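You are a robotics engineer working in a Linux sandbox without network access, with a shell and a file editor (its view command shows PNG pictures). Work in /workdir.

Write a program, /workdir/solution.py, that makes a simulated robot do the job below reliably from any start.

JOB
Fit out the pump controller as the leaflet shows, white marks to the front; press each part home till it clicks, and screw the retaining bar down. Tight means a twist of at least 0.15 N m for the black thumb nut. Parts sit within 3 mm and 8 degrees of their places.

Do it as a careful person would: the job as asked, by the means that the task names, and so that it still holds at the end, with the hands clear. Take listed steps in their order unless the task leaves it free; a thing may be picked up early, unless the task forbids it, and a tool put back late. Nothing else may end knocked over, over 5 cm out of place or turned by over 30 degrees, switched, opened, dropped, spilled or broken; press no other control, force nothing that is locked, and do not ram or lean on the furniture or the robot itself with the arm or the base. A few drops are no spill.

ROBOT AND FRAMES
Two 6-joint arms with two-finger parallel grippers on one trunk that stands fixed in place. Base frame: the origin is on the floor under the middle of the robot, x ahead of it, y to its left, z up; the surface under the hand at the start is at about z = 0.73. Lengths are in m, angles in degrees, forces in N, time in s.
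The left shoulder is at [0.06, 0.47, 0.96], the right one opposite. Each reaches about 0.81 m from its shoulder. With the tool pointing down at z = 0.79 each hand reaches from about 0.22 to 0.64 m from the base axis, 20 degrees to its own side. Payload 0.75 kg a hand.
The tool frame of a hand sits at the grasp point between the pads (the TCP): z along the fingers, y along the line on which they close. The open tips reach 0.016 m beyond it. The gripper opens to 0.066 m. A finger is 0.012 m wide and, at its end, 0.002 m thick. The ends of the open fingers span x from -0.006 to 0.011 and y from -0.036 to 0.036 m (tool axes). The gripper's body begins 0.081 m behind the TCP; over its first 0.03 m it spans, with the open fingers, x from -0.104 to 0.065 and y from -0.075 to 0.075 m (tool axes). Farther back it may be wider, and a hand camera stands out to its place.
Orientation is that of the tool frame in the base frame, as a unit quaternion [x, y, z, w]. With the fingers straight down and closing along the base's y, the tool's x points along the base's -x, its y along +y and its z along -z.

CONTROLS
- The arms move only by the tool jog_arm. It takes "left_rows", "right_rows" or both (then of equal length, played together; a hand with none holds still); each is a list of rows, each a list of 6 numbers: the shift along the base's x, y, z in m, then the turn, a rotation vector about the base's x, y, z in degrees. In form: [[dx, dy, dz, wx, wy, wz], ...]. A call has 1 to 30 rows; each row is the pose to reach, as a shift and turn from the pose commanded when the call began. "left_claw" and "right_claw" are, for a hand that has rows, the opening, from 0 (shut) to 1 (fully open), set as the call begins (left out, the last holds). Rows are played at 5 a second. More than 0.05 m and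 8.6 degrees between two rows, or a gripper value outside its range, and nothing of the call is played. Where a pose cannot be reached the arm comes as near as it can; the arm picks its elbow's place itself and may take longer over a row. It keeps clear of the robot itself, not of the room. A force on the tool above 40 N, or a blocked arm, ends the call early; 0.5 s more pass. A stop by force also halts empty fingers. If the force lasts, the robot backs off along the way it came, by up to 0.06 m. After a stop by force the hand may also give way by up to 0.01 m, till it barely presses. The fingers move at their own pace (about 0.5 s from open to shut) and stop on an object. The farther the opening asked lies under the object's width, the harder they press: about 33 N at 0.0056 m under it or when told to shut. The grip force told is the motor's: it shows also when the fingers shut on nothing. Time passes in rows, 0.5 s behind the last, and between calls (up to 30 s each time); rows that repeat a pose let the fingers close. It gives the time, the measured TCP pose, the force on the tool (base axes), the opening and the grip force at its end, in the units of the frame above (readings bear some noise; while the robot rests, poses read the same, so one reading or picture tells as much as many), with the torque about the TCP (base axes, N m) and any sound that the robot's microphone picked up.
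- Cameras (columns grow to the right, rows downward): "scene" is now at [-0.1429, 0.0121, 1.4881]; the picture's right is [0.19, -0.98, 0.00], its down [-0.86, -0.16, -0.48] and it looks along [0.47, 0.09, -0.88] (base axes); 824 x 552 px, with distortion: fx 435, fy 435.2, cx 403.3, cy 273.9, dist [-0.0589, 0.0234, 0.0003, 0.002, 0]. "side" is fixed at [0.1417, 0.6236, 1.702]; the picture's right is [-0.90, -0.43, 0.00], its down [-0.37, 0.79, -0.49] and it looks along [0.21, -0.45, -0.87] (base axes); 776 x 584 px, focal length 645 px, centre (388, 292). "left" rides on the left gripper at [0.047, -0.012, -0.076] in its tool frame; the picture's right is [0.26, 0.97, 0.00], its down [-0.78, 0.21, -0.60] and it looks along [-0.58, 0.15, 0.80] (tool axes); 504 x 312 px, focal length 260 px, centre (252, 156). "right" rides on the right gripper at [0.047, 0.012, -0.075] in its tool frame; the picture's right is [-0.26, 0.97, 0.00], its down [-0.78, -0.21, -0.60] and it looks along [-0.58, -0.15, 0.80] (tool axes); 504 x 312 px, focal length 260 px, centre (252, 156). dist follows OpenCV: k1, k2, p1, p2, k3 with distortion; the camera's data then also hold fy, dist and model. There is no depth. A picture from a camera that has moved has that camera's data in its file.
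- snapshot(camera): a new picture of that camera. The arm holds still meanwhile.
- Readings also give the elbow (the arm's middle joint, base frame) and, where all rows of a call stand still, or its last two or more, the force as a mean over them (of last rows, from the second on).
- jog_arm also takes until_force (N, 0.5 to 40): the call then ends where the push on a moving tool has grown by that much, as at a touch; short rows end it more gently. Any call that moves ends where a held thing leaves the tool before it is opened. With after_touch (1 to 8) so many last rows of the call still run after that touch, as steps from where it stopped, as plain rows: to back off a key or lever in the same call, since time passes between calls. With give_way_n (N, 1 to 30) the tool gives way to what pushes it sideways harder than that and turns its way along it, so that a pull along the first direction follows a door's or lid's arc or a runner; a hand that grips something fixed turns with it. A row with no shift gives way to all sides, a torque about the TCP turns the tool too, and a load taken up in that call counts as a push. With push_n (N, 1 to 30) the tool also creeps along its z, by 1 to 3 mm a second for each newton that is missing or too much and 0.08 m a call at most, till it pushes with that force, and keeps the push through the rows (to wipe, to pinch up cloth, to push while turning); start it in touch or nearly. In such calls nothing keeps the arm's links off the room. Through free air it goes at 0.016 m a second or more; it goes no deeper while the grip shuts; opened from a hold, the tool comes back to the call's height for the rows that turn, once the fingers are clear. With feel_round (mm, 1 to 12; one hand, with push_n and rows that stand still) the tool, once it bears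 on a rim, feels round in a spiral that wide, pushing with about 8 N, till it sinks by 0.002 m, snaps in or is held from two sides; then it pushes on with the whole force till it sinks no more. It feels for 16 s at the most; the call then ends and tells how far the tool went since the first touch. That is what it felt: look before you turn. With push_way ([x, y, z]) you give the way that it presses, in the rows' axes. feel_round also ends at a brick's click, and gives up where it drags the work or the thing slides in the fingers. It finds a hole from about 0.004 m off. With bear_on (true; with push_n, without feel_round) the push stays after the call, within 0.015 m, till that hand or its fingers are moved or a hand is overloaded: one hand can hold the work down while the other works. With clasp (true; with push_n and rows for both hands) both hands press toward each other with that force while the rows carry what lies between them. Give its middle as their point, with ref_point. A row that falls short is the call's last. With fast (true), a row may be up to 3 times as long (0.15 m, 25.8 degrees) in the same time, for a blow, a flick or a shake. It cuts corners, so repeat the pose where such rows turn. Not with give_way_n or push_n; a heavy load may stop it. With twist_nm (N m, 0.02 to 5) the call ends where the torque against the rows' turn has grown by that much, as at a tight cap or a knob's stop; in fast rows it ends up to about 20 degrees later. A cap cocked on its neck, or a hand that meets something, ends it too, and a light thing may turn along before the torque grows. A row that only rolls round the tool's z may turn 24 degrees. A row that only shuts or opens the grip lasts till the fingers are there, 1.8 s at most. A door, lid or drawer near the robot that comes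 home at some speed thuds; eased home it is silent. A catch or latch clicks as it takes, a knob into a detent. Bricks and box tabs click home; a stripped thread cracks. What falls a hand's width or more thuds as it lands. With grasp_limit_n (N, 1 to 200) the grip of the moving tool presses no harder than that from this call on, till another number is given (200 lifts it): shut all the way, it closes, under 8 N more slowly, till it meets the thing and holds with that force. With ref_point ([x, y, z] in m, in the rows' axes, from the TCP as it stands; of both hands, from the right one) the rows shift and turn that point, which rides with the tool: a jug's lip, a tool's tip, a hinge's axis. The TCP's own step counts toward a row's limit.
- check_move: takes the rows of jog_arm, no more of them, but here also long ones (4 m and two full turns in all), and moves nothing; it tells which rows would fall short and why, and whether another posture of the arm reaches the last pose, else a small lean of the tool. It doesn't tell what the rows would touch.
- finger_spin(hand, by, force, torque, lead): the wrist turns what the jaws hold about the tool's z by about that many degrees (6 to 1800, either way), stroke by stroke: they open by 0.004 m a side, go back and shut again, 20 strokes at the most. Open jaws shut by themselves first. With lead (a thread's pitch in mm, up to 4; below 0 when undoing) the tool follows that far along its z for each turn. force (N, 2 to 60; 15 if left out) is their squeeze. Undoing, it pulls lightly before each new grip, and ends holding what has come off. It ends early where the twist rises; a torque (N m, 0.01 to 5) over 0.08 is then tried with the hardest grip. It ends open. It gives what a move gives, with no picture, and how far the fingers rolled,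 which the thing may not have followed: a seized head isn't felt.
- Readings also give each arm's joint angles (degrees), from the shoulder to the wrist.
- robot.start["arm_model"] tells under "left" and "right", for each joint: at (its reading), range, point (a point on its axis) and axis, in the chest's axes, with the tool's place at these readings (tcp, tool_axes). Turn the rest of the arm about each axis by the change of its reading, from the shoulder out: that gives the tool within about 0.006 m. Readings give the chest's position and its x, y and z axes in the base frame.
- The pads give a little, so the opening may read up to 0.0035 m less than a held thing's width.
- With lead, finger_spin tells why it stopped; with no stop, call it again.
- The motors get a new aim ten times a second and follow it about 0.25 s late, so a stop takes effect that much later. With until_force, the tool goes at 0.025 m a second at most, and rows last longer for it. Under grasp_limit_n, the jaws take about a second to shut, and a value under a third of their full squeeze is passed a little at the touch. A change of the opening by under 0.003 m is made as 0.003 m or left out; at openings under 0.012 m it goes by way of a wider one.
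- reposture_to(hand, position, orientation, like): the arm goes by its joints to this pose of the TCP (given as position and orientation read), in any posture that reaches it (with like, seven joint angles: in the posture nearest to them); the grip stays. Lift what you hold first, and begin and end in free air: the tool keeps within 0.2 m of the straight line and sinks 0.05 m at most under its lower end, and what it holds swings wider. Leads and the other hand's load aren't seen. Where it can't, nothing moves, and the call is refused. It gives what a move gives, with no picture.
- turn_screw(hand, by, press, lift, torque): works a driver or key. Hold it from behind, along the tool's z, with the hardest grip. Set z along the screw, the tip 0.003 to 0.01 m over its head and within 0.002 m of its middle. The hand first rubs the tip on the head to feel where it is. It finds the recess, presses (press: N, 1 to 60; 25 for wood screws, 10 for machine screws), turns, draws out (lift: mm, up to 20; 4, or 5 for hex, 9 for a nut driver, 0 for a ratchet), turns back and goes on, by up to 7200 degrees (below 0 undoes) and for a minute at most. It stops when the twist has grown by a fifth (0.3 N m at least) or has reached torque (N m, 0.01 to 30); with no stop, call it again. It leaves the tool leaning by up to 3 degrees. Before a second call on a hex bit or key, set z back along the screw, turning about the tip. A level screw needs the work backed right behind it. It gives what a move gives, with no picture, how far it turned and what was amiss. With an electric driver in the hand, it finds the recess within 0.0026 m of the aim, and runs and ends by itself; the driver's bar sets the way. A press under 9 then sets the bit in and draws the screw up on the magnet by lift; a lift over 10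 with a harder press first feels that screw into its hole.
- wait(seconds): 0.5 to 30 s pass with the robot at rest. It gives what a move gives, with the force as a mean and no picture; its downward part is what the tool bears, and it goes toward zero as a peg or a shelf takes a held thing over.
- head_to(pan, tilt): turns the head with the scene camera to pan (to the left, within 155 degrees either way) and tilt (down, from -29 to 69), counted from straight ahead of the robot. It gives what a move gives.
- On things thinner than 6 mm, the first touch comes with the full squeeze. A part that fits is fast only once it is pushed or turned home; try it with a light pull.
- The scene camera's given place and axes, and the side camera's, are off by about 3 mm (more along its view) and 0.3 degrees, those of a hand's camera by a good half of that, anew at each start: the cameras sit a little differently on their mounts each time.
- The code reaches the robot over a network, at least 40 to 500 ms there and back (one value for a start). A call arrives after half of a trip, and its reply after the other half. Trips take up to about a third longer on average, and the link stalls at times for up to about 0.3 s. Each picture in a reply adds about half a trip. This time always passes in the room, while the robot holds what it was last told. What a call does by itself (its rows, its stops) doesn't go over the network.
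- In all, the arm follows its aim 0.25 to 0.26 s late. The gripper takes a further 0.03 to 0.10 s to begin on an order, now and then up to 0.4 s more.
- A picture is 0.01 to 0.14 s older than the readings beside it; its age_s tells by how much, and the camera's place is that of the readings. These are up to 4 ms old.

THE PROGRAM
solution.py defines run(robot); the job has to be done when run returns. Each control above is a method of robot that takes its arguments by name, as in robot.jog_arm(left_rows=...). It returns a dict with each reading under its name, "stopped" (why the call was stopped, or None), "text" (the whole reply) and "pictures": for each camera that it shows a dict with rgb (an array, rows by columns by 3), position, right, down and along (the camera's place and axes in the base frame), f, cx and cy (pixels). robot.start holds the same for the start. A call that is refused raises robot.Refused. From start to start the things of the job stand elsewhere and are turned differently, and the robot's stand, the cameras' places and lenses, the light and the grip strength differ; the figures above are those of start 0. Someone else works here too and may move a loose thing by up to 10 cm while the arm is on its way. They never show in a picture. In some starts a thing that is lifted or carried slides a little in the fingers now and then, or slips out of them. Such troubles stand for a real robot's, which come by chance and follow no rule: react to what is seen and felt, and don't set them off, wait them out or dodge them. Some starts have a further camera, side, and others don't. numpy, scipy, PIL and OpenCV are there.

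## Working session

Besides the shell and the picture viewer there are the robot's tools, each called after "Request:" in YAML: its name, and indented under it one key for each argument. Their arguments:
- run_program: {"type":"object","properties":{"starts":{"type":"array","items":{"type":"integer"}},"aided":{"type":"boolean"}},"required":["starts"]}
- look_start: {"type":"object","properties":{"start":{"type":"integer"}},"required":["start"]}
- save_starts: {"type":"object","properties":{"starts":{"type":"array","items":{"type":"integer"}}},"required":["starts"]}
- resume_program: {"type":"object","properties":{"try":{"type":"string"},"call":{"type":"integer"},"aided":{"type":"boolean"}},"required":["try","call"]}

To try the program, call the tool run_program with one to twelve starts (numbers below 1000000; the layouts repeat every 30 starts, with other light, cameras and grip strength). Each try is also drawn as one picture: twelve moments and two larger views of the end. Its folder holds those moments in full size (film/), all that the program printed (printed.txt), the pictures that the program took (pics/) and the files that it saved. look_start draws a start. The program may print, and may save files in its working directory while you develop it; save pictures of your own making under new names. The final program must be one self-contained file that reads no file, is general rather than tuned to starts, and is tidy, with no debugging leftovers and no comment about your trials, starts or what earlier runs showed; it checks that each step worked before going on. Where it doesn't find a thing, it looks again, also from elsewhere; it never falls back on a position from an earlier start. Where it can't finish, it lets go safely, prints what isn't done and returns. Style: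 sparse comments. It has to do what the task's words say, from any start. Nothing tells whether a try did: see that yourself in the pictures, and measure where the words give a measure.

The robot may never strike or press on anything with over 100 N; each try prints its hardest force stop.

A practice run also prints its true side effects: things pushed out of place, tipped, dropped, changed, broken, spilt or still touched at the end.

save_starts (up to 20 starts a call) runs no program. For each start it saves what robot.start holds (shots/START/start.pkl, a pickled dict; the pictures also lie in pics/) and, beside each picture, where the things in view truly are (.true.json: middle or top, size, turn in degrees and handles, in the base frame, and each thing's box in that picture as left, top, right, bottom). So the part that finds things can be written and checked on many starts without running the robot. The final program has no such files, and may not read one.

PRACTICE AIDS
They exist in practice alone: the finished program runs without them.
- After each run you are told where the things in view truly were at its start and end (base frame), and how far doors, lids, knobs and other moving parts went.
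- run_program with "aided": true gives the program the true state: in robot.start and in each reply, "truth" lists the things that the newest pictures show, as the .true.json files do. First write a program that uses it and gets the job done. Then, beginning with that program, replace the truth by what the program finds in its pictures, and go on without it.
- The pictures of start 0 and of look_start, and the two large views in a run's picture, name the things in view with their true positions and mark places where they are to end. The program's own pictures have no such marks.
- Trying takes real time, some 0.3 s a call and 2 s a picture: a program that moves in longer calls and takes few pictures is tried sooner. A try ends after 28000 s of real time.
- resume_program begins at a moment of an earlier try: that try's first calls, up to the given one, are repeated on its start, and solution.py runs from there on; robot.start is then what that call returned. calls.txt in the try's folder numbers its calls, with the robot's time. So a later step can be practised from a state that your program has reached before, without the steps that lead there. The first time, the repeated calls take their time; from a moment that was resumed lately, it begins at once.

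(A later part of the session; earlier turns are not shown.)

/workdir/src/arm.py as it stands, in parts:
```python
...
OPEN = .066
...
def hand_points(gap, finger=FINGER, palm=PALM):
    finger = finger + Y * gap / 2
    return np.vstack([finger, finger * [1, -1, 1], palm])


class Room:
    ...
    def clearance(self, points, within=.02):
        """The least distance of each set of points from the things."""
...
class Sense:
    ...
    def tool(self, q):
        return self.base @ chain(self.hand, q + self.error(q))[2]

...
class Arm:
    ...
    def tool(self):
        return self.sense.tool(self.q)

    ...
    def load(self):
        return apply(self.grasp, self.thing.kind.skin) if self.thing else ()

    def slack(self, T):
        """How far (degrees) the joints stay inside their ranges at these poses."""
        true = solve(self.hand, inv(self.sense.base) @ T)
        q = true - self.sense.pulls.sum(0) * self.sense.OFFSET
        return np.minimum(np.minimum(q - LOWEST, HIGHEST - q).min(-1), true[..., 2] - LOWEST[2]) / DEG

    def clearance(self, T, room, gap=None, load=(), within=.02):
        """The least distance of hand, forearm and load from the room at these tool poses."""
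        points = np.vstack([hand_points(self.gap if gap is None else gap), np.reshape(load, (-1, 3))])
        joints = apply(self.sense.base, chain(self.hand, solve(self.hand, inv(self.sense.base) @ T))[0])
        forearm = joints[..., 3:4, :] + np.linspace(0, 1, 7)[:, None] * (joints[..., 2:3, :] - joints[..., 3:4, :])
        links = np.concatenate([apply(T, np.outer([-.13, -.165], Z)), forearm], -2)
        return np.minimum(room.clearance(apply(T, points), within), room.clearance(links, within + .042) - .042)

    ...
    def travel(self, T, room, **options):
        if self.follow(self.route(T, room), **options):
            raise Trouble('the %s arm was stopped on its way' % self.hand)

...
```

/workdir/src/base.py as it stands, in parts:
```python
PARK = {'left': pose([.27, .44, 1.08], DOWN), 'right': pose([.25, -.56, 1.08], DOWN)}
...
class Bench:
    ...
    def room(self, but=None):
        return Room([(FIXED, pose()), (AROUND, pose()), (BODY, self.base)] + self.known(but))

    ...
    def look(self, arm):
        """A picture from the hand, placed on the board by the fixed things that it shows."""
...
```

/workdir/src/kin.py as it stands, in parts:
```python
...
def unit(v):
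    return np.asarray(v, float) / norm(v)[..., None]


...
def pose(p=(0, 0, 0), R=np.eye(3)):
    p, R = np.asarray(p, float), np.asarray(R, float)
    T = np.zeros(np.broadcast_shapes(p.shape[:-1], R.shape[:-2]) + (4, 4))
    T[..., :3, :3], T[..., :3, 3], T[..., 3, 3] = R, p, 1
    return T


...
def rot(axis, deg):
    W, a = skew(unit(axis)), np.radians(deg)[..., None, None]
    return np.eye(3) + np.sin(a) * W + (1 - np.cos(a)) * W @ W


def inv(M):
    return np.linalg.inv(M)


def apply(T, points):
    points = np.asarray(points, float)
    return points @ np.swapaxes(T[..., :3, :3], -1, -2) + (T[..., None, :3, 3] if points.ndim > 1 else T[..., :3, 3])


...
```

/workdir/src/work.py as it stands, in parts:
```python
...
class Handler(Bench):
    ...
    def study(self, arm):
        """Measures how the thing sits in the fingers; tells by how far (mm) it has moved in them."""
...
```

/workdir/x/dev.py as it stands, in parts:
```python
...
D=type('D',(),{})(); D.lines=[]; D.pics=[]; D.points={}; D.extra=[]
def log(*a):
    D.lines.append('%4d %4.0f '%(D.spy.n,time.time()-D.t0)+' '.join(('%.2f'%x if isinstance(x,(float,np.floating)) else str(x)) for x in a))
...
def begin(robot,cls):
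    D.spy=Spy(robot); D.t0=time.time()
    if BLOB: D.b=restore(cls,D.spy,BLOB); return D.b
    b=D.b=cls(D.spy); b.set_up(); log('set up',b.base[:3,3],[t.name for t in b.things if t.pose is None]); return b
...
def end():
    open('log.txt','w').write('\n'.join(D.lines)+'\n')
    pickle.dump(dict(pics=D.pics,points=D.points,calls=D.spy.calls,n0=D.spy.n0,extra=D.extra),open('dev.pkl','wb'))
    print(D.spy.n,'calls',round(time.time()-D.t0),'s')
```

```bash
cd /workdir && cat src/work.py src/fit.py; cat x/dev.py x/e4.py blob.py lg.py pv.py build.py ed.py devlib.py
```

```text
def backed(T, distance):
    return shifted(T, -distance * T[:3, 2])


class Handler(Bench):
    """Picks things up and sets them down."""

    def pick(self, arm, thing, hold, width):
        """Grips and lifts a thing; where it is not as expected, only what is known of it changes."""
        self.use(arm)
        planned, gap = thing.pose, min(width + thing.kind.spare, OPEN)
        arm.travel(backed(planned @ hold, BACK_OFF), self.room(), claw=max(gap, .05))
        if not self.check(self.look(arm), thing):
            return
        if gap_between(planned @ hold, thing.pose @ hold)[0] > 6 or gap_between(planned, thing.pose)[1] > 6:
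            return
        T = thing.pose @ hold
        arm.glide(backed(T, .022), claw=gap)
        arm.settle(backed(T, .022), 1.5, 2)
        arm.glide(T, step=6)
        arm.settle(T, 1.5, 1)
        off = unscrew(inv(T) @ arm.tool)
        arm.claw(0)
        if not -5 * MM < arm.gap - width < 1.5 * MM:
            self.let_go(arm, thing, gap)
            return
        arm.thing, arm.grasp, arm.width, thing.pose = thing, inv(hold @ screw(off * [1, 0, 1, 0, 1, 0])), width, None
        arm.glide(shifted(arm.tool, Z * thing.kind.lift))
        self.study(arm)

    def study(self, arm):
        """Measures how the thing sits in the fingers; tells by how far (mm) it has moved in them."""
        thing, before = arm.thing, arm.grasp
        pic = self.look(arm)
        things = [(thing.kind.model, inv(arm.sense.mount) @ before)] + seen_from(pic.place, self.scenery(thing))
        pads = inv(before) @ pose([PAD_X, 0, .01])
        firm = Fit(pic, things, carried(pads, doubt([.6, .4, .6], [.7, .8, .7])), spans=(5, 3, 2))
        loose = best_fit(pic, things, carried(pads, doubt([4, .5, 4], [2, 9, 2])))
        fit = self.last_fit = firm if firm.score - .003 * firm.surprise > loose.score - .05 else loose
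        self.both = firm, loose
        if arm.gap < arm.width - 7 * MM:
            arm.thing, thing.last_seen = None, arm.tool[:3, 3] * [1, 1, 0]
            raise Lost()
        arm.grasp = arm.sense.mount @ fit.pose
        return norm(apply(arm.grasp, thing.kind.model.corners) - apply(before, thing.kind.model.corners)).max() / MM

    def let_go(self, arm, thing, gap):
        """Opens the fingers, backs off and looks where the thing is now."""
        arm.claw(gap)
        if arm.thing:
            arm.thing, thing.pose = None, arm.tool @ arm.grasp
        arm.glide(backed(arm.tool, BACK_OFF))
        self.check(self.look(arm), thing)

    def set_down(self, arm, P):
        thing = arm.thing
        arm.travel(shifted(P, Z * thing.kind.lift) @ inv(arm.grasp), self.room())
        if self.study(arm) > 3:
            return
        T = P @ inv(arm.grasp)
        arm.glide(shifted(T, Z * .005))
        arm.settle(shifted(T, Z * .005), 1.2, 2)
        if arm.glide(shifted(T, -Z * .0015), step=2.5) or (arm.tool - T)[2, 3] > .004:
            arm.glide(shifted(T, Z * thing.kind.lift))
            thing.stops = []
            return
        self.let_go(arm, thing, min(arm.width + thing.kind.spare, OPEN))


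class Fitter(Handler):
    """Puts the parts in their places."""

    def fetch(self, thing):
        """Takes a thing, regripping it as needed, and holds it over its seat; gives the arm and the seat."""
        for _ in range(25):
            try:
                if not any(arm.thing for arm in self.arms.values()):
                    self.find(thing)
                arm, hold, width, P, is_seat = Planner(self, thing).next_step()
                if not arm.thing:
                    self.pick(arm, thing, hold, width)
                elif not is_seat:
                    self.set_down(arm, P)
                else:
                    arm.travel(shifted(P, Z * (thing.kind.entry + .016)) @ inv(arm.grasp), self.room())
                    if self.study(arm) < 3:
                        return arm, P
            except Lost:
                pass
        raise Trouble('it could not be taken to its place')

    def height(self, arm, seat):
        return (apply(arm.tool @ arm.grasp, arm.thing.kind.tips) - apply(seat, arm.thing.kind.tips))[:, 2].max()

    def line_up(self, arm, seat):
        """Holds the thing just over the opening, as exactly as the camera tells."""
        kind = arm.thing.kind
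        over = shifted(seat, Z * (kind.entry + .003))
        arm.glide(shifted(over, Z * kind.funnel) @ inv(arm.grasp))
        for _ in range(4):
            self.study(arm)
            before = arm.reply
            arm.settle(shifted(over, Z * kind.funnel) @ inv(arm.grasp), .5, 2, apply(arm.grasp, kind.tips))
            if arm.reply is before:
                return

    def bear(self, arm, seat, force):
        """Presses the held thing straight down, righting it about its tip."""
        tip = arm.thing.kind.tips.mean(0)
        upright = shifted(seat, apply(arm.tool @ arm.grasp, tip) - apply(seat, tip))
        return arm.bear(upright @ inv(arm.grasp), force, apply(arm.grasp, tip))

    def enter(self, arm, seat):
        """Brings the thing's tip into its opening; tells whether it went in."""
        entry = arm.thing.kind.entry
        self.line_up(arm, seat)
        arm.glide(shifted(seat, Z * (entry - .004)) @ inv(arm.grasp), step=2)
        self.bear(arm, seat, 8)
        if self.height(arm, seat) > entry - .003 and not arm.clicks:
            arm.feel(2.5, 12)
            self.bear(arm, seat, 8)
        self.study(arm)
        return self.height(arm, seat) < entry - .003

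    def slide_home(self, arm, seat):
        """Pushes the held thing down its guides, and harder at the end, until it clicks."""
        force = 12
        for _ in range(40):
            before = self.height(arm, seat)
            if arm.clicks or force > (36 if before < .007 else 24) or self.bear(arm, seat, force):
                break
            force += 6 * (before - self.height(arm, seat) < MM)
        self.bear(arm, seat, 0)
        self.study(arm)

    def release(self, arm):
        thing = arm.thing
        arm.claw(min(arm.width + thing.kind.spare, OPEN))
        arm.thing, thing.pose = None, arm.tool @ arm.grasp
        arm.glide(backed(arm.tool, .03))
        arm.settle(arm.tool, 0, 1)

    def rise(self, pic, thing, seat):
        """How far a thing stands proud of its seat in a picture, or None if it is not on the seat."""
        others, fits = self.scenery(thing), []
        for height in 0, .002, .004:
            things = seen_from(pic.place, [(thing.kind.model, shifted(seat, Z * height))] + others)
            fits.append(Fit(pic, things, doubt([.3, .3, 1.5], .7) + carried(inv(seat), pic.spread)))
        fit = self.last_fit = max(fits, key=lambda f: f.score)
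        return (pic.place @ fit.pose - seat)[2, 3] if fit.score > .35 else None

    def poke(self, arm, thing, forces):
        """Presses on a thing's top with the shut fingers."""
        top, tip = apply(thing.pose, thing.kind.top), np.array([PAD_X, 0, TIP])
        T = pose(top + Z * .025 - LEANS @ tip, LEANS)
        low = shifted(T, -Z * .032)
        T = T[(np.minimum(arm.slack(T), arm.slack(low)) > 2) & (arm.clearance(low, self.room(thing), 0) > .003)]
        arm.claw(0)
        over = self.go_to_any(arm, T[np.argsort(np.abs(arm.sense.joints(T) - arm.q).max(1) + 8 * T[:, 2, 2])], self.room(), .004)
        self.look(arm)
        arm.glide(shifted(over, -Z * .019))
        arm.settle(shifted(over, -Z * .019), 1, 2, tip[None])
        arm.glide(shifted(over, -Z * .026), step=2)
        for force in forces:
            if arm.bear(shifted(over, Z * (arm.tool - over)[2, 3]), force, tip) or arm.clicks:
                break
        arm.glide(over, step=4)
        arm.claw(.05)
        arm.settle(arm.tool, 0, 1)

    def press_home(self, arm, thing, seat):
        """Makes sure that a thing that stands in its socket is home; tells whether it is."""
        for forces in (12, 24, 31, 36), (20, 34, 48), (20, 34, 60), None:
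            pic = self.look(arm)
            rise = self.rise(pic, thing, seat)
            if rise is None and not arm.clicks:
                self.check(pic, thing)
                return False
            if (rise or 0) < (.002 if arm.clicks else .0012) and (arm.clicks or not forces):
                return True
            if forces:
                thing.pose = shifted(seat, Z * (rise or 0))
                self.poke(arm, thing, forces)
        return bool(arm.clicks)

    def plug_in(self, thing):
        for _ in range(8):
            with contextlib.suppress(Lost):
                arm, seat = self.fetch(thing)
                arm.clicks = 0
                if any(self.enter(arm, seat) for _ in range(3)):
                    self.slide_home(arm, seat)
                if self.height(arm, seat) > .006 and not arm.clicks:
                    arm.glide(shifted(seat, Z * (thing.kind.entry + .016)) @ inv(arm.grasp))
                    continue
                self.release(arm)
                if self.press_home(arm, thing, seat):
                    thing.pose, thing.done = seat, True
                    return
        raise Trouble('it did not go in')
import pickle, time, traceback, base64, zlib, copy
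np.set_printoptions(suppress=True,linewidth=200,precision=2)
class Spy:
    def __init__(s, r): s.r=r; s.start=r.start; s.Refused=r.Refused; s.calls=[]; s.lastpic=None; s.n0=0; s.truth=r.start.get('truth')
    @property
    def n(s): return s.n0+len(s.calls)
    def __getattr__(s, n):
        def f(**k):
            try: a=getattr(s.r,n)(**k)
            except s.r.Refused as e:
                s.calls.append((n,k,{'refused':str(e)})); log('REFUSED',n,str(e)[:150]); raise
            if n=='snapshot': s.lastpic=dict(a['pictures'][k['camera']],cam=k['camera'])
            if 'truth' in a: s.truth=a['truth']
            s.calls.append((n,k,{x:v for x,v in a.items() if x not in('pictures','truth')}))
            if a.get('stopped'): log('stopped',a['stopped'])
            return a
        return f
D=type('D',(),{})(); D.lines=[]; D.pics=[]; D.points={}; D.extra=[]
def log(*a):
    D.lines.append('%4d %4.0f '%(D.spy.n,time.time()-D.t0)+' '.join(('%.2f'%x if isinstance(x,(float,np.floating)) else str(x)) for x in a))
def tw(A,B): return np.round(unscrew(inv(A)@B)/np.r_[[MM]*3,[DEG]*3],1)
def err(A,B): return np.round(np.r_[(B-A)[:3,3]/MM,turn_between(A,B)/DEG],1)
def state(b):
    return dict(n=D.spy.n,base=b.base,busy=b.busy and b.busy.hand,
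      things=[{k:v for k,v in vars(t).items() if k not in('kind','stands')} for t in b.things],
      arms={h:dict({k:v for k,v in vars(a).items() if k not in('robot','sense','thing','reply')},sense=vars(a.sense),thing=a.thing and b.things.index(a.thing)) for h,a in b.arms.items()})
def checkpoint(b,tag):
    D.points[D.spy.n]=(tag,pickle.dumps(state(b))); log('## point',tag)
def restore(cls,spy,blob):
    s=pickle.loads(zlib.decompress(base64.b64decode(blob))); b=cls.__new__(cls); b.robot=spy; b.base=s['base']; b.things=kit(); b.arms={}; spy.n0=s['n']
    for t,v in zip(b.things,s['things']): v.pop('seat',0) if t.look!='amber' else 0; vars(t).update(v)
    for h,v in s['arms'].items():
        a=Arm.__new__(Arm); a.clicks=0; vars(a).update(v); a.robot=spy; a.sense=Sense.__new__(Sense); vars(a.sense).update(v['sense']); a.thing=None if v['thing'] is None else b.things[v['thing']]; a.reply=spy.start; b.arms[h]=a
    b.busy=b.arms.get(s['busy']); return b
def wrap(cls,name,after):
    f=getattr(cls,name)
    def g(self,*a,**k):
        r=f(self,*a,**k); after(self,r,*a,**k); return r
    setattr(cls,name,g)
def keep(b,pic,arm=None):
    d=dict(D.spy.lastpic); d['rgb']=cv2.imencode('.jpg',np.ascontiguousarray(d['rgb'][...,2::-1]),[1,96,cv2.IMWRITE_JPEG_SAMPLING_FACTOR,cv2.IMWRITE_JPEG_SAMPLING_FACTOR_444])[1]
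    D.pics.append(dict(d,n=D.spy.n,place=pic.place,spread=pic.spread,cast=pic.cast,mount=arm and arm.sense.mount,gap=arm and arm.gap,tag='',show=[],poses=[t.pose for t in b.things],base=b.base))
def a_look(b,pic,arm):
    keep(b,pic,arm); f=pic.fit
    if not pic.placed or f.surprise>12: log('  look p%d'%(len(D.pics)-1),pic.placed,f.score,f.length,f.surprise)
def a_confirm(b,ok,pic,t):
    f=b.last_fit; D.pics[-1]['show'].append((b.things.index(t),f.on_board)); D.pics[-1]['tag']+=' conf'
    log('  confirm p%d'%(len(D.pics)-1),t.name,ok,f.score,f.colour,f.merit,np.round(apply(f.on_board,t.kind.centre)/MM,1),'up',f.on_board[2,:3].round(2))
def a_study(b,moved,arm):
    f,l=b.both; D.pics[-1]['show'].append((b.things.index(arm.thing),D.pics[-1]['place']@b.last_fit.pose)); D.pics[-1]['tag']+=' study'
    log('  study p%d'%(len(D.pics)-1),'firm' if b.last_fit is f else 'LOOSE',f.score,f.surprise,l.score,'moved',moved,'loose-firm',tw(f.pose,l.pose),'gap %.1f'%(arm.gap/MM))
def a_plan(p,r):
    count,total,path,grips,it=p.report; H=len(p.holds); prev=p.thing.pose; d=[]
    for (seat,T),g in zip(path,grips):
        h=p.holds[g%H]; tl=lambda A:-1 if A is None else np.arccos(-(A@h)[2,2])/DEG
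        d.append('%s w%.0f c%.1f %.0f>%.0f(%s)'%('LR'[g//H],p.widths[g%H]/MM,p.costs[g%H],tl(prev),tl(T),'seat' if seat else '%d,%d %s'%(T[0,3]/MM,T[1,3]/MM,'up' if T[2,2]>.9 else 'ly'))); prev=T
    log('plan',p.thing.name,count,total,*d)
wrap(Bench,'look',a_look); wrap(Bench,'overview',lambda b,pic:keep(b,pic)); wrap(Bench,'confirm',a_confirm); wrap(Handler,'study',a_study); wrap(Planner,'next_step',a_plan)
def said(arm): return [l for l in arm.reply['text'].split('\n') if not l.startswith(('time','left_','right_','chest','head','left j','right j','stops so'))]
def tiperr(arm,seat):
    T=arm.tool@arm.grasp; tip=arm.thing.kind.tips.mean(0)
    return np.round(np.r_[(apply(T,tip)-apply(seat,tip))/MM,turn_between(seat,T)/DEG],1)
def a_rise(b,r,pic,t,seat):
    D.pics[-1]['show'].append((b.things.index(t),pic.place@b.last_fit.pose)); D.pics[-1]['tag']+=' rise'
    log('  rise p%d'%(len(D.pics)-1),t.name,r and r/MM,b.last_fit.score,err(seat,pic.place@b.last_fit.pose))
wrap(Fitter,'bear',lambda b,r,arm,seat,force:log('  bear',force,tiperr(arm,seat),arm.force,said(arm) or ''))
wrap(Fitter,'line_up',lambda b,r,arm,seat:log(' lined',tiperr(arm,seat)))
wrap(Fitter,'enter',lambda b,r,arm,seat:log(' entered',r,tiperr(arm,seat)))
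wrap(Fitter,'fetch',lambda b,r,t:checkpoint(b,'over '+t.name))
wrap(Fitter,'rise',a_rise)
wrap(Arm,'feel',lambda a,r,*k:log('  feel',tiperr(a,a.thing.seat),a.force,said(a)))
wrap(Fitter,'poke',lambda b,r,arm,*k:log('POKED',arm.clicks))
wrap(Handler,'pick',lambda b,r,arm,*k:log('picked',arm.thing is not None,arm.gap/MM,arm.grip))
BLOB=None
def begin(robot,cls):
    D.spy=Spy(robot); D.t0=time.time()
    if BLOB: D.b=restore(cls,D.spy,BLOB); return D.b
    b=D.b=cls(D.spy); b.set_up(); log('set up',b.base[:3,3],[t.name for t in b.things if t.pose is None]); return b
_route=Arm.route
def route(a,T,room):
    try: return _route(a,T,room)
    except Trouble: log('NO ROUTE'); D.extra.append(('route',state(D.b),a.hand,T)); raise
Arm.route=route
def end():
    open('log.txt','w').write('\n'.join(D.lines)+'\n')
    pickle.dump(dict(pics=D.pics,points=D.points,calls=D.spy.calls,n0=D.spy.n0,extra=D.extra),open('dev.pkl','wb'))
    print(D.spy.n,'calls',round(time.time()-D.t0),'s')
def run(robot):
    try:
        b=begin(robot,Fitter)
        if not BLOB:
            for t in b.things:
                if not t.stands: b.find(t)
            checkpoint(b,'surveyed')
        for t in b.things[:10]:
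            if not t.done: b.plug_in(t); checkpoint(b,'done '+t.name)
    except Exception: log(traceback.format_exc())
    end(); print(D.lines[-1][-300:])
import pickle,sys,base64,zlib
R=pickle.load(open(f'runs/{sys.argv[1]}/dev.pkl','rb'))
if len(sys.argv)==2: print({n:p[0] for n,p in R['points'].items()})
else:
    open('x/blob.py','w').write('BLOB=%r\n'%base64.b64encode(zlib.compress(R['points'][int(sys.argv[2])][1])))
    print(R['points'][int(sys.argv[2])][0])
import sys,re
# lg.py run from to [skip regex]
L=open(f'/workdir/runs/{sys.argv[1]}/log.txt').read().split('\n')
a,b=int(sys.argv[2]),int(sys.argv[3]); skip=sys.argv[4] if len(sys.argv)>4 else r'study p\d+ firm.*moved 0\.|confirm.*True'
for l in L:
    m=re.match(r'\s*(\d+)\s+(\d+) (.*)',l)
    if m and a<=int(m[1])<=b and not (skip and re.search(skip,l)):
        s=re.sub(r'\s+',' ',m[3]).replace('[ ','[').replace(' ]',']').replace('. ',' ').replace("the right tool went since the first touch",'went').replace("the left tool went since the first touch",'went').replace('; the commanded pose is now the measured one','')
        print(m[1],s[:170])
from devlib import *
# pv.py run cols scale [cropmm] idx...   (idx like 5 or 3-9)
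def load(run): return pickle.load(open(f'/workdir/runs/{run}/dev.pkl','rb'))
def getpic(d):
    d=dict(d); d['rgb']=cv2.imdecode(d['rgb'],1)[...,::-1].copy(); p=Picture(d); p.place,p.spread,p.cast=d['place'],d['spread'],d['cast']
    if d['mount'] is not None: p.hidden=p.cover(finger_model(d['gap']),inv(d['mount']),4)
    return p
if __name__=='__main__':
    K=kit(); ims=[]; cols,sc,crop=int(sys.argv[1]),float(sys.argv[2]),int(sys.argv[3])
    for a in sys.argv[4:]:
        if 'start' in a: R=load(a); name=a; continue
        r=[int(x) for x in a.split('-')]
        for k in range(r[0],min(r[-1]+1,len(R['pics']))):
            d=R['pics'][k]; p=getpic(d); shown={i:T for i,T in d['show']}
            others=[(K[i].kind.model,T) for i,T in enumerate(d['poses']) if T is not None and i not in shown]
            L=[seen_from(p.place,[(K[i].kind.model,T),(FIXED,pose())]+others) for i,T in shown.items()][-1:]
            if sc>0: L.append(seen_from(p.place,[(FIXED,pose())]+others+[(K[i].kind.model,T) for i,T in shown.items()]))
            c=None
            if crop and shown:
                i,T=d['show'][-1]; c=(np.clip(p.pixels(apply(inv(p.place)@T,K[i].kind.centre)),0,p.size),crop)
            ims.append(overlay(p,L,sc=abs(sc),flip=d['cam']!='scene',crop=c,tag=f'{name[4:]} p{k} n{d["n"]}'+d['tag']))
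    sheet(ims,cols)
import sys
mods=open('/workdir/src/ORDER').read().split()
s=''.join(open(f'/workdir/src/{m}.py').read() for m in mods)
for f in sys.argv[1:]: s+='\n\n'+open(f).read()
compile(s,'solution.py','exec')
open('/workdir/solution.py','w').write(s)
print(len(s.splitlines()),'lines')
def sub(f,a,b):
    f='/workdir/'+f; s=open(f).read(); assert s.count(a)==1,(f,s.count(a),a); open(f,'w').write(s.replace(a,b))
def swap(f,start,end,new):
    """replaces from `start` up to (not including) `end`; end None = to the end of the file"""
    f='/workdir/'+f; s=open(f).read(); assert s.count(start)==1,(f,s.count(start),start); i=s.index(start); j=len(s) if end is None else s.index(end,i+1)
    open(f,'w').write(s[:i]+new+s[j:])
import pickle,sys,time,os
MODS=open('/workdir/src/ORDER').read().split()
for f in MODS: exec(compile(open(f'/workdir/src/{f}.py').read(),f'/workdir/src/{f}.py','exec'))
def overlay(pic,things_list,sc=2,flip=True,tag='',crop=None):
    im=cv2.resize(np.ascontiguousarray(pic.rgb[...,::-1]),None,fx=sc,fy=sc,interpolation=cv2.INTER_CUBIC)
    for k,things in enumerate(things_list):
        o=Outline(pic,things,most=4000)
        for p,c in zip(o.px,o.crease):
            u=np.rint((p+.5)*sc-.5).astype(int); im[u[1]:u[1]+1+(sc>2.5),u[0]:u[0]+1+(sc>2.5)]=[(255,0,255),(0,0,255),(255,255,0)][k%3] if not c else (0,255,255)
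    if crop is not None:
        c,w=crop; im=cv2.getRectSubPix(im,(w,w),tuple(float(v) for v in np.rint((np.array(c)+.5)*sc)-.5))
    if flip: im=im[::-1,::-1].copy()
    cv2.putText(im,tag,(4,14),0,0.45,(0,255,255),1)
    return im
def sheet(ims,cols,out='/workdir/v/a.png'):
    h=max(i.shape[0] for i in ims); w=max(i.shape[1] for i in ims)
    ims=[cv2.copyMakeBorder(i,0,h-i.shape[0],0,w-i.shape[1],0) for i in ims]
    while len(ims)%cols: ims.append(np.zeros_like(ims[0]))
    cv2.imwrite(out,np.vstack([np.hstack(ims[k:k+cols]) for k in range(0,len(ims),cols)]))
np.set_printoptions(suppress=True,linewidth=200,precision=3)
```

```bash
cd /workdir && python lg.py 021_start4 354 420 'XXX' | head -50; python pv.py 2 1.5 0 021_start4 112-115; ls runs/021_start4 runs/021_start4/film
```

```text
354  rise p104 supply module -0.27 0.59 [-0.1 0.1 -0.3 -0.2 -0.4 0.]
354 ## point done supply module
361  confirm p107 red card True 0.69 0.37 0.78 [24.5 261.5 58.1] up [-0 0 1.]
361 plan red card 0 0.48 L w14 c0.0 0>0(seat)
363  confirm p108 red card True 0.70 0.56 0.90 [24.1 261.8 57.9] up [0 0.01 1.]
369  study p109 firm 0.72 5.40 0.73 moved 2.07 loose-firm [0.5 1.2 -0.4 0.6 -0.2 -0.1] gap 13.0
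369 picked True 13.00 33.10
369 plan red card 0 0.20 L w14 c0.0 -1>1(seat)
371  study p110 firm 0.70 1.44 0.71 moved 1.41 loose-firm [0.2 0.7 -0.2 0.4 -0.1 0.] gap 13.0
371 ## point over red card
373  study p111 firm 0.74 0.17 0.75 moved 0.51 loose-firm [0.1 0.2 -0 0.1 -0.1 -0.] gap 13.0
376  study p112 firm 0.72 0.08 0.72 moved 0.37 loose-firm [-0.1 0.2 0 0.1 0 0.] gap 13.0
378  study p113 firm 0.74 0.17 0.74 moved 0.48 loose-firm [-0 0.1 0.1 0.1 -0 0.] gap 13.0
378  lined [-0.1 -0.1 70.2 0 -0.1 0.2]
380  bear 8 [-3.1 0.5 53.6 0.3 0.7 -0.5] [-0.4 -0.1 3.] 
381  study p114 firm 0.74 0.05 0.74 moved 0.17 loose-firm [0 -0.1 -0.1 -0.1 -0 0.] gap 13.0
381  entered True [-3.6 -0 53.2 0.2 0.8 -0.4]
382  bear 12 [-2 2.6 49.9 0.1 0.5 -0.4] [7.4 -3.2 10.9] 
383  bear 12 [1.5 4.1 48.7 0.2 -0.3 0.6] [4.9 -2.4 9.7] 
384  bear 12 [2.5 3.9 48 -0.1 -0.4 0.7] [3.2 -0.9 9.7] 
385  bear 18 [5.1 6.1 45.4 -0.2 -0 0.8] [1.3 1.5 12.1] 
386  bear 18 [7.1 8.5 43.5 -0 0.1 1.6] [3.8 -1.6 14.] 
387  bear 18 [8.3 9.2 42.3 -0 0.1 1.8] [5.6 -1.8 15.6] 
388  bear 18 [11 9.9 39.7 -0.4 0.3 2.5] [7.8 -3.2 12.8] 
389  bear 18 [14.8 10.3 36.7 -0.3 -0.2 2.1] [4.1 -1 12.7] 
390  bear 18 [16.7 11.5 33.8 -0.3 0.2 2.8] [5.5 -1.5 12.5] 
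391  bear 18 [18.9 12.9 30.8 -0.2 0.3 3.1] [4.8 -1.5 12.5] 
392  bear 18 [21.7 13 27.4 -0.3 0.1 3.3] [7.1 -4.4 14.5] 
393  bear 18 [21.8 12.8 27.2 -0.3 0.3 3.3] [-3.7 2.2 15.2] 
394  bear 24 [21.8 12.7 27.1 -0.4 0.3 3.2] [4.1 -2.2 23.3] 
395  bear 0 [21.8 10.6 27.5 -0.5 0.1 1.9] [2.3 -1.7 1.9] 
396  study p115 LOOSE 0.19 1.99 0.75 moved 41.27 loose-firm [-35.7 -6.8 -0.6 -4.3 23 2.9] gap 13.4
397 plan red card 0 1.37 L w14 c0.0 -1>23(seat)
399  study p116 firm 0.70 4.05 0.70 moved 1.75 loose-firm [0.3 0.1 -0.1 0.1 -0.1 -0.1] gap 13.2
399 ## point over red card
401  study p117 firm 0.69 0.17 0.70 moved 0.43 loose-firm [0.2 -0.3 -0.1 -0.2 -0.1 -0.1] gap 13.2
401  lined [-0.2 -0.2 70.5 -0 -0.1 -0.1]
403  bear 8 [-3.6 2 52.2 0.3 0.9 0.6] [-1.5 1.6 0.9] 
404  study p118 firm 0.64 0.49 0.65 moved 0.59 loose-firm [0.2 -0.3 0 -0.1 -0.1 -0.1] gap 13.0
404  entered True [-3.5 1.3 51.9 0.2 0.8 0.1]
405  bear 12 [-2.9 1.4 50.9 -0.2 0.5 1.] [6.2 -6.1 12.4] 
406  bear 18 [-0.8 0.3 50.2 -0.6 -0.2 0.8] [6.5 -4.6 14.3] 
407  bear 24 [-0.5 0.6 49.7 -0.7 -0.1 0.8] [3.8 0.9 17.8] 
408  bear 0 [1.4 -0.1 48.5 -0.2 0 0.5] [-2.8 3.6 -0.3] 
409  study p119 LOOSE 0.63 19.59 0.66 moved 7.99 loose-firm [-2.6 0.4 0.2 0.3 1.2 0.3] gap 13.0
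410 plan red card 0 1.87 L w14 c0.0 -1>27(seat)
412  study p120 firm 0.71 0.11 0.72 moved 0.29 loose-firm [-0.1 0.1 0.1 0.1 0 0.] gap 13.0
412 ## point over red card
414  study p121 firm 0.71 0.03 0.72 moved 0.23 loose-firm [-0.1 0 0 0 0 0.] gap 13.0
417  study p122 firm 0.71 0.01 0.70 moved 0.12 loose-firm [-0 0 0 0 0 -0.] gap 13.0
runs/021_start4:
calls.txt
dev.pkl
film
film.png
log.txt
pics
printed.txt
solution.py

runs/021_start4/film:
00_0s.png
01_22s.png
02_63s.png
03_97s.png
04_130s.png
05_184s.png
06_268s.png
07_336s.png
08_435s.png
09_545s.png
10_709s.png
11_851s.png
```

View /workdir/v/a.png

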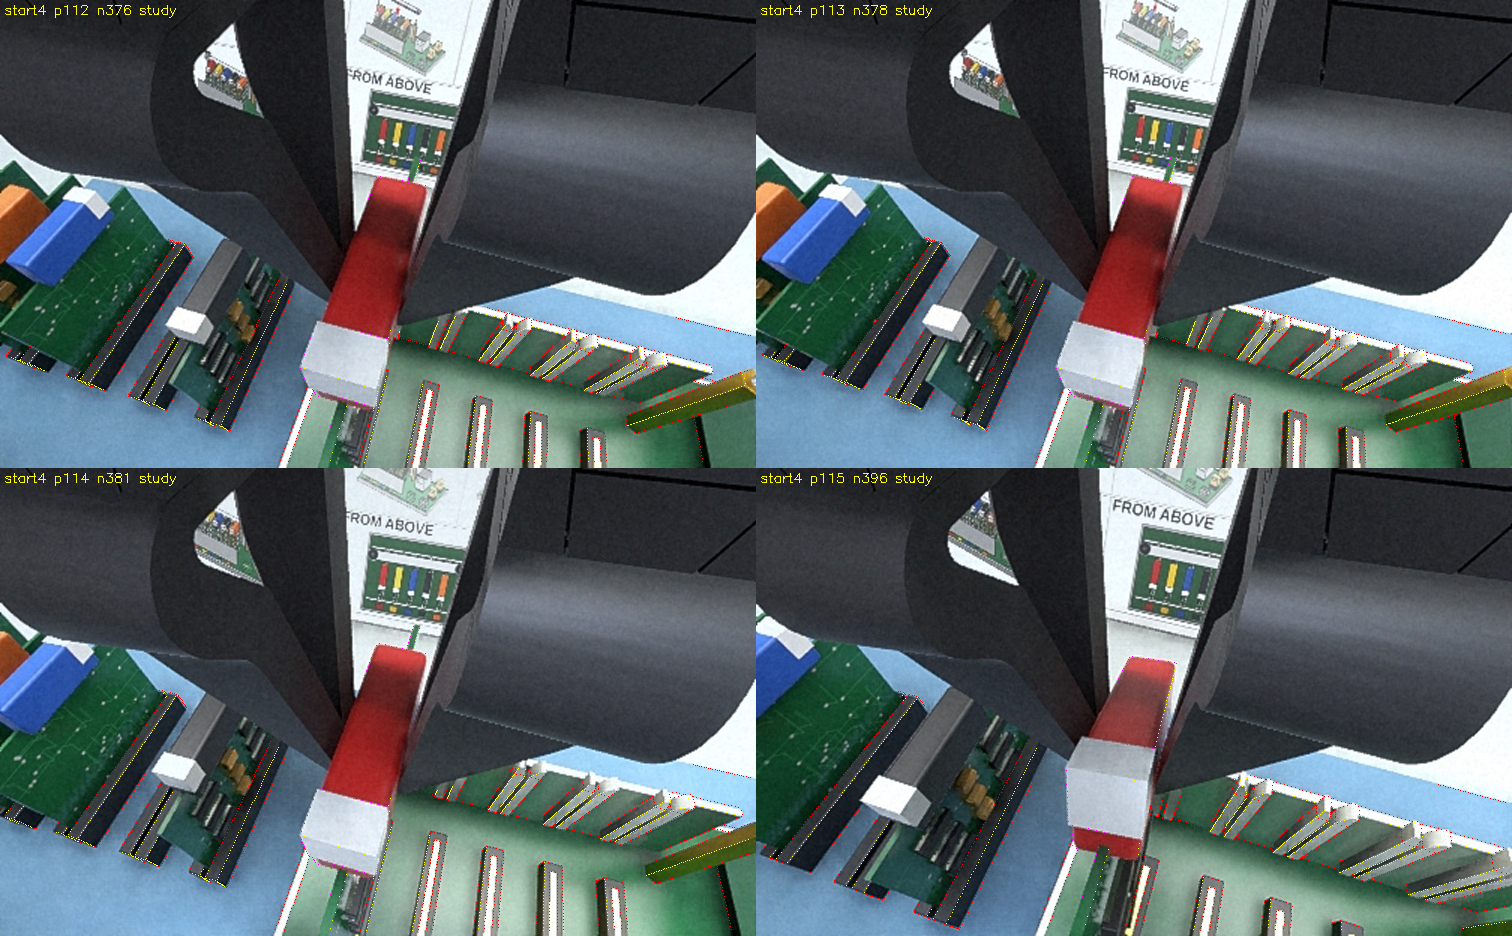

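```bash
cd /workdir && python - <<'E'
import json,glob
j=json.load(open(sorted(glob.glob('shots/4/pics/*scene*.true.json'))[0]))
j=j if isinstance(j,list) else j.get('things',j)
for t in j: print(json.dumps(t)[:260])
E
cat runs/021_start4/printed.txt | tail -5 | cut -c1-300; ls runs/021_start4/pics | tail -30 | tr '\n' ' '
```

```text
{"name": "retaining bar", "centre": [0.287, 0.41, 0.756], "size": [0.204, 0.018, 0.008], "yaw": -90.0, "tilt": 0, "foot_top_z": [0.752, 0.76], "box": [210, 211, 297, 228]}
{"name": "red plug-in card", "centre": [0.417, 0.364, 0.793], "size": [0.014, 0.1, 0.106], "yaw": -90.0, "tilt": 1, "foot_top_z": [0.74, 0.846], "box": [269, 140, 291, 193]}
{"name": "yellow plug-in card", "centre": [0.417, 0.499, 0.793], "size": [0.014, 0.1, 0.106], "yaw": -90.0, "tilt": 1, "foot_top_z": [0.74, 0.846], "box": [212, 136, 237, 188]}
{"name": "blue plug-in card", "centre": [0.417, 0.411, 0.793], "size": [0.014, 0.1, 0.106], "yaw": 90.0, "tilt": 1, "foot_top_z": [0.74, 0.846], "box": [250, 138, 273, 192]}
{"name": "black plug-in card", "centre": [0.417, 0.319, 0.793], "size": [0.014, 0.1, 0.106], "yaw": -90.0, "tilt": 1, "foot_top_z": [0.74, 0.846], "box": [289, 141, 309, 196]}
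{"name": "orange plug-in card", "centre": [0.417, 0.454, 0.793], "size": [0.014, 0.1, 0.106], "yaw": -90.0, "tilt": 1, "foot_top_z": [0.74, 0.846], "box": [231, 137, 255, 190]}
{"name": "supply module", "centre": [0.371, -0.352, 0.758], "size": [0.04, 0.058, 0.063], "yaw": -90.0, "tilt": 80, "foot_top_z": [0.729, 0.787], "box": [567, 203, 605, 240]}
{"name": "amber relay", "centre": [0.456, -0.175, 0.75], "size": [0.028, 0.021, 0.043], "yaw": -105.0, "tilt": 90, "foot_top_z": [0.74, 0.761], "box": [500, 178, 517, 198]}
{"name": "amber relay", "centre": [0.382, -0.266, 0.75], "size": [0.028, 0.021, 0.043], "yaw": -112.0, "tilt": 90, "foot_top_z": [0.74, 0.761], "box": [537, 206, 557, 228]}
{"name": "green terminal plug", "centre": [0.277, -0.076, 0.748], "size": [0.031, 0.016, 0.026], "yaw": -146.0, "tilt": 90, "foot_top_z": [0.74, 0.756], "box": [455, 240, 472, 257]}
{"name": "grey terminal plug", "centre": [0.402, -0.131, 0.748], "size": [0.031, 0.016, 0.026], "yaw": 123.0, "tilt": 90, "foot_top_z": [0.74, 0.756], "box": [481, 196, 497, 210]}
{"name": "black thumb nut", "centre": [0.314, -0.178, 0.747], "size": [0.023, 0.023, 0.014], "yaw": 71.0, "tilt": 0, "foot_top_z": [0.74, 0.754], "box": [504, 232, 516, 243]}
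{"name": "black thumb nut", "centre": [0.254, -0.224, 0.747], "size": [0.023, 0.023, 0.014], "yaw": -110.0, "tilt": 0, "foot_top_z": [0.74, 0.754], "box": [525, 258, 537, 270]}
{"name": "controller frame", "centre": [0.392, 0.1, 0.807], "size": [0.34, 0.16, 0.135], "yaw": -90.0, "tilt": 0, "foot_top_z": [0.74, 0.875], "box": [315, 140, 467, 234]}
{"name": "controller kit board", "centre": [0.362, 0.1, 0.745], "size": [0.88, 0.33, 0.03], "yaw": -90.0, "tilt": 0, "foot_top_z": [0.73, 0.76], "box": [195, 143, 582, 283]}
{"name": "controller leaflet", "centre": [0.707, 0.328, 0.863], "size": [0.42, 0.193, 0.265], "yaw": -90.0, "tilt": 0, "foot_top_z": [0.73, 0.995], "box": [226, -10, 406, 136]}
    r=f(self,*a,**k); after(self,r,*a,**k); return r
  File "solution.py", line 1289, in next_step
    raise Trouble('no way to bring it to its place was found')
<run_path>.Trouble: no way to bring it to its place was found

454_left.json 454_left.png 456_left.json 456_left.png 459_left.json 459_left.png 462_left.json 462_left.png 465_left.json 465_left.png 471_left.json 471_left.png 486_left.json 486_left.png 489_left.json 489_left.png 491_left.json 491_left.png 493_left.json 493_left.png 496_left.json 496_left.png 499_left.json 499_left.png 502_left.json 502_left.png 507_left.json 507_left.png 524_left.json 524_left.png 
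```

View /workdir/runs/021_start4/film.png

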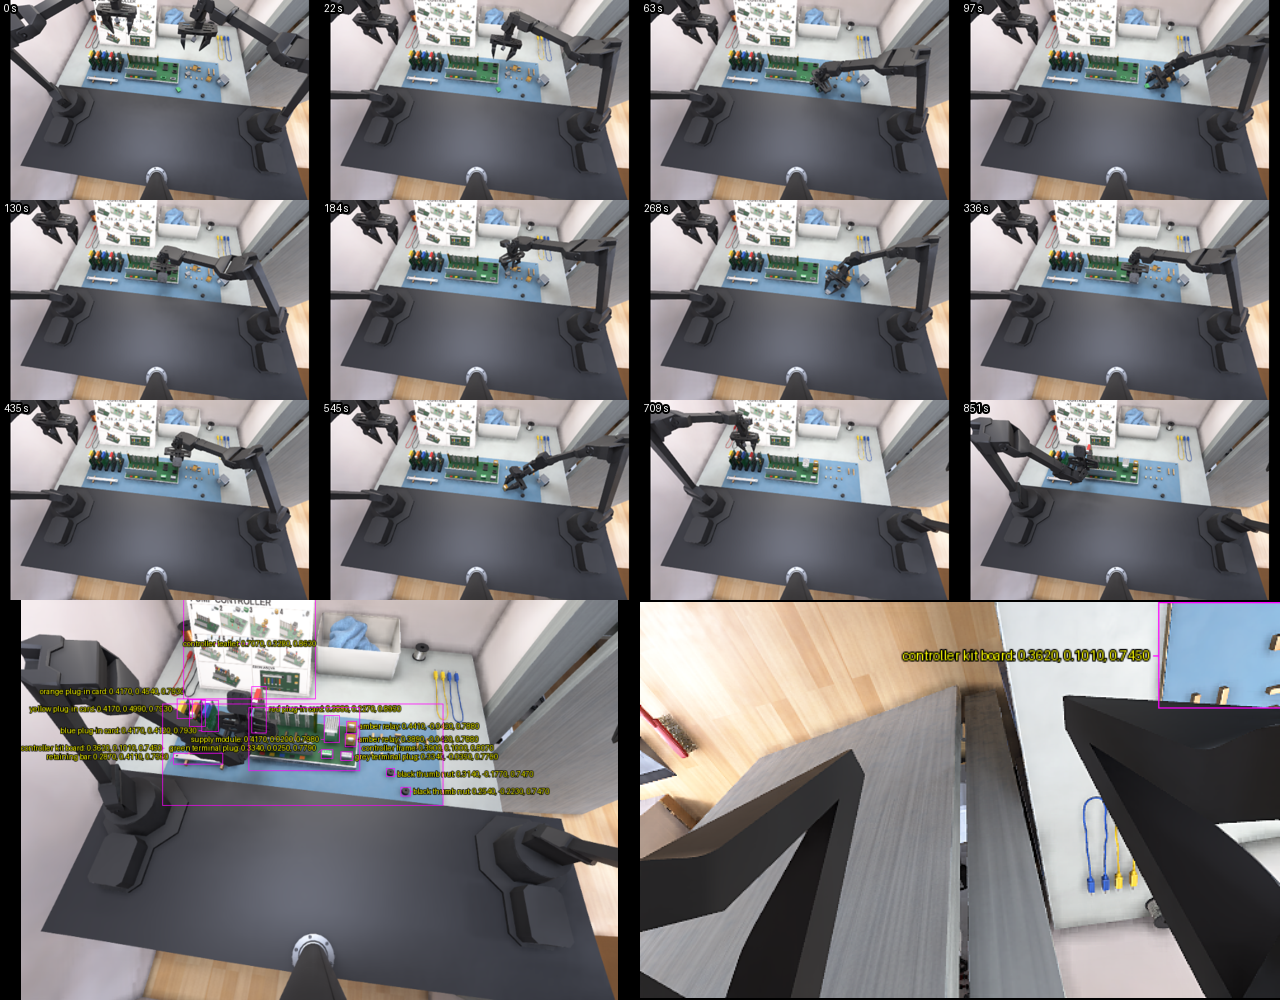

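```bash
cd /workdir && python blob.py 021_start4 371 && cat > x/e5.py <<'E'
def run(robot):
    try:
        b=begin(robot,Fitter); L,Rr=b.arms['left'],b.arms['right']; t=L.thing
        for yaw,pt in ((0,(0,.06,.16)),(150,(0,.06,.16))):
            P=pose(pt,rot(Z,yaw)) if yaw==0 else pose(pt,rot(Z,180))
            T=P@inv(L.grasp)
            log('slack',L.slack(T))
            if L.slack(T)<0: 
                P=pose(pt,rot(Z,-140)); T=P@inv(L.grasp); log('slack',L.slack(T))
            L.travel(T,b.room()); b.study(L)
            for az,el,d in ((0,12,.15),(-25,20,.14)):
                c=np.array(pt)+Z*.03
                dirn=rot(Z,az)@rot(X,-el)@Y   # camera looks along this
                best=None
                for roll in range(0,360,15):
                    z=dirn; x=unit(np.cross(z,Z)); C=pose(c-d*dirn,np.stack([x,np.cross(z,x),z],1)@rot(Z,roll))
                    T=C@inv(Rr.sense.mount)
                    s=Rr.slack(T); cl=Rr.clearance(T[None],b.room())[0]
                    tipd=c[1]-apply(T,hand_points(OPEN))[:,1].max()
                    if s>3 and cl>.012 and tipd>.03 and (best is None or s>best[0]): best=(s,T,tipd)
                if best is None: log('no view'); continue
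                log('view',best[0],best[2])
                Rr.travel(best[1],b.room(),claw=OPEN); pic=b.look(Rr); D.pics[-1]['show'].append((b.things.index(t),L.tool@L.grasp))
            Rr.travel(b.base@PARK['right'],b.room())
    except Exception: log(traceback.format_exc())
    end(); print('\n'.join(D.lines)[-1500:])
E
python build.py x/dev.py x/blob.py x/e5.py
```

```text
over red card
1628 lines
```

Request:
resume_program:
  try: "021_start4"
  call: 371

```text
start 4: the program ran to its end; ended at 756 s after 10 calls; force stops 0; side effects: rack red is still touched; picture: runs/022_start4/film.png
truly, at the start (base frame, m): retaining bar middle [0.287, 0.41, 0.756], turned -90.0 degrees; red plug-in card middle [0.417, 0.364, 0.793], turned -90.0 degrees; yellow plug-in card middle [0.417, 0.499, 0.793], turned -90.0 degrees; blue plug-in card middle [0.417, 0.411, 0.793], turned 90.0 degrees; black plug-in card middle [0.417, 0.319, 0.793], turned -90.0 degrees; orange plug-in card middle [0.417, 0.454, 0.793], turned -90.0 degrees; supply module middle [0.371, -0.352, 0.758], turned -90.0 degrees; amber relay middle [0.456, -0.175, 0.75], turned -105.0 degrees; amber relay middle [0.382, -0.266, 0.75], turned -112.0 degrees; green terminal plug middle [0.277, -0.076, 0.748], turned -146.0 degrees; grey terminal plug middle [0.402, -0.131, 0.748], turned 123.0 degrees; black thumb nut middle [0.314, -0.178, 0.747], turned 71.0 degrees; black thumb nut middle [0.254, -0.224, 0.747], turned -110.0 degrees; controller frame middle [0.392, 0.1, 0.807], turned -90.0 degrees; controller kit board middle [0.362, 0.1, 0.745], turned -90.0 degrees; controller leaflet middle [0.707, 0.328, 0.863], turned -90.0 degrees
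truly, at the end (base frame, m): retaining bar middle [0.287, 0.41, 0.756], turned -90.0 degrees; red plug-in card middle [0.391, 0.16, 0.953], turned 90.0 degrees; yellow plug-in card middle [0.417, 0.499, 0.793], turned -90.0 degrees; blue plug-in card middle [0.417, 0.412, 0.793], turned 90.0 degrees; black plug-in card middle [0.417, 0.319, 0.793], turned -90.0 degrees; orange plug-in card middle [0.417, 0.454, 0.793], turned -90.0 degrees; supply module middle [0.418, 0.019, 0.798], turned -91.0 degrees; amber relay middle [0.389, -0.043, 0.788], turned -90.0 degrees; amber relay middle [0.442, -0.043, 0.788], turned -90.0 degrees; green terminal plug middle [0.335, 0.025, 0.779], turned -91.0 degrees; grey terminal plug middle [0.335, -0.035, 0.779], turned -91.0 degrees; black thumb nut middle [0.314, -0.178, 0.747], turned 71.0 degrees; black thumb nut middle [0.254, -0.224, 0.747], turned -110.0 degrees; controller frame middle [0.391, 0.1, 0.807], turned -91.0 degrees; controller kit board middle [0.362, 0.1, 0.745], turned -90.0 degrees; controller leaflet middle [0.707, 0.328, 0.863], turned -90.0 degrees
381 calls 39 s
 371    0 slack 36.43
 373    4   study p0 firm 0.64 0.15 0.63 moved 0.46 loose-firm [ 0.   0.4  0.   0.2 -0.  -0. ] gap 13.0
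 373    4 view 25.11 0.04
 375   12 no view
 376   18 slack 30.37
 378   25   study p2 firm 0.69 0.45 0.69 moved 0.78 loose-firm [ 0.1 -0.3  0.1 -0.2 -0.1  0. ] gap 13.0
 378   25 view 25.13 0.04
 380   32 no view
```

```bash
cd /workdir && python pv.py 2 -2 0 022_start4 1 3
```

```text
(no output)
```

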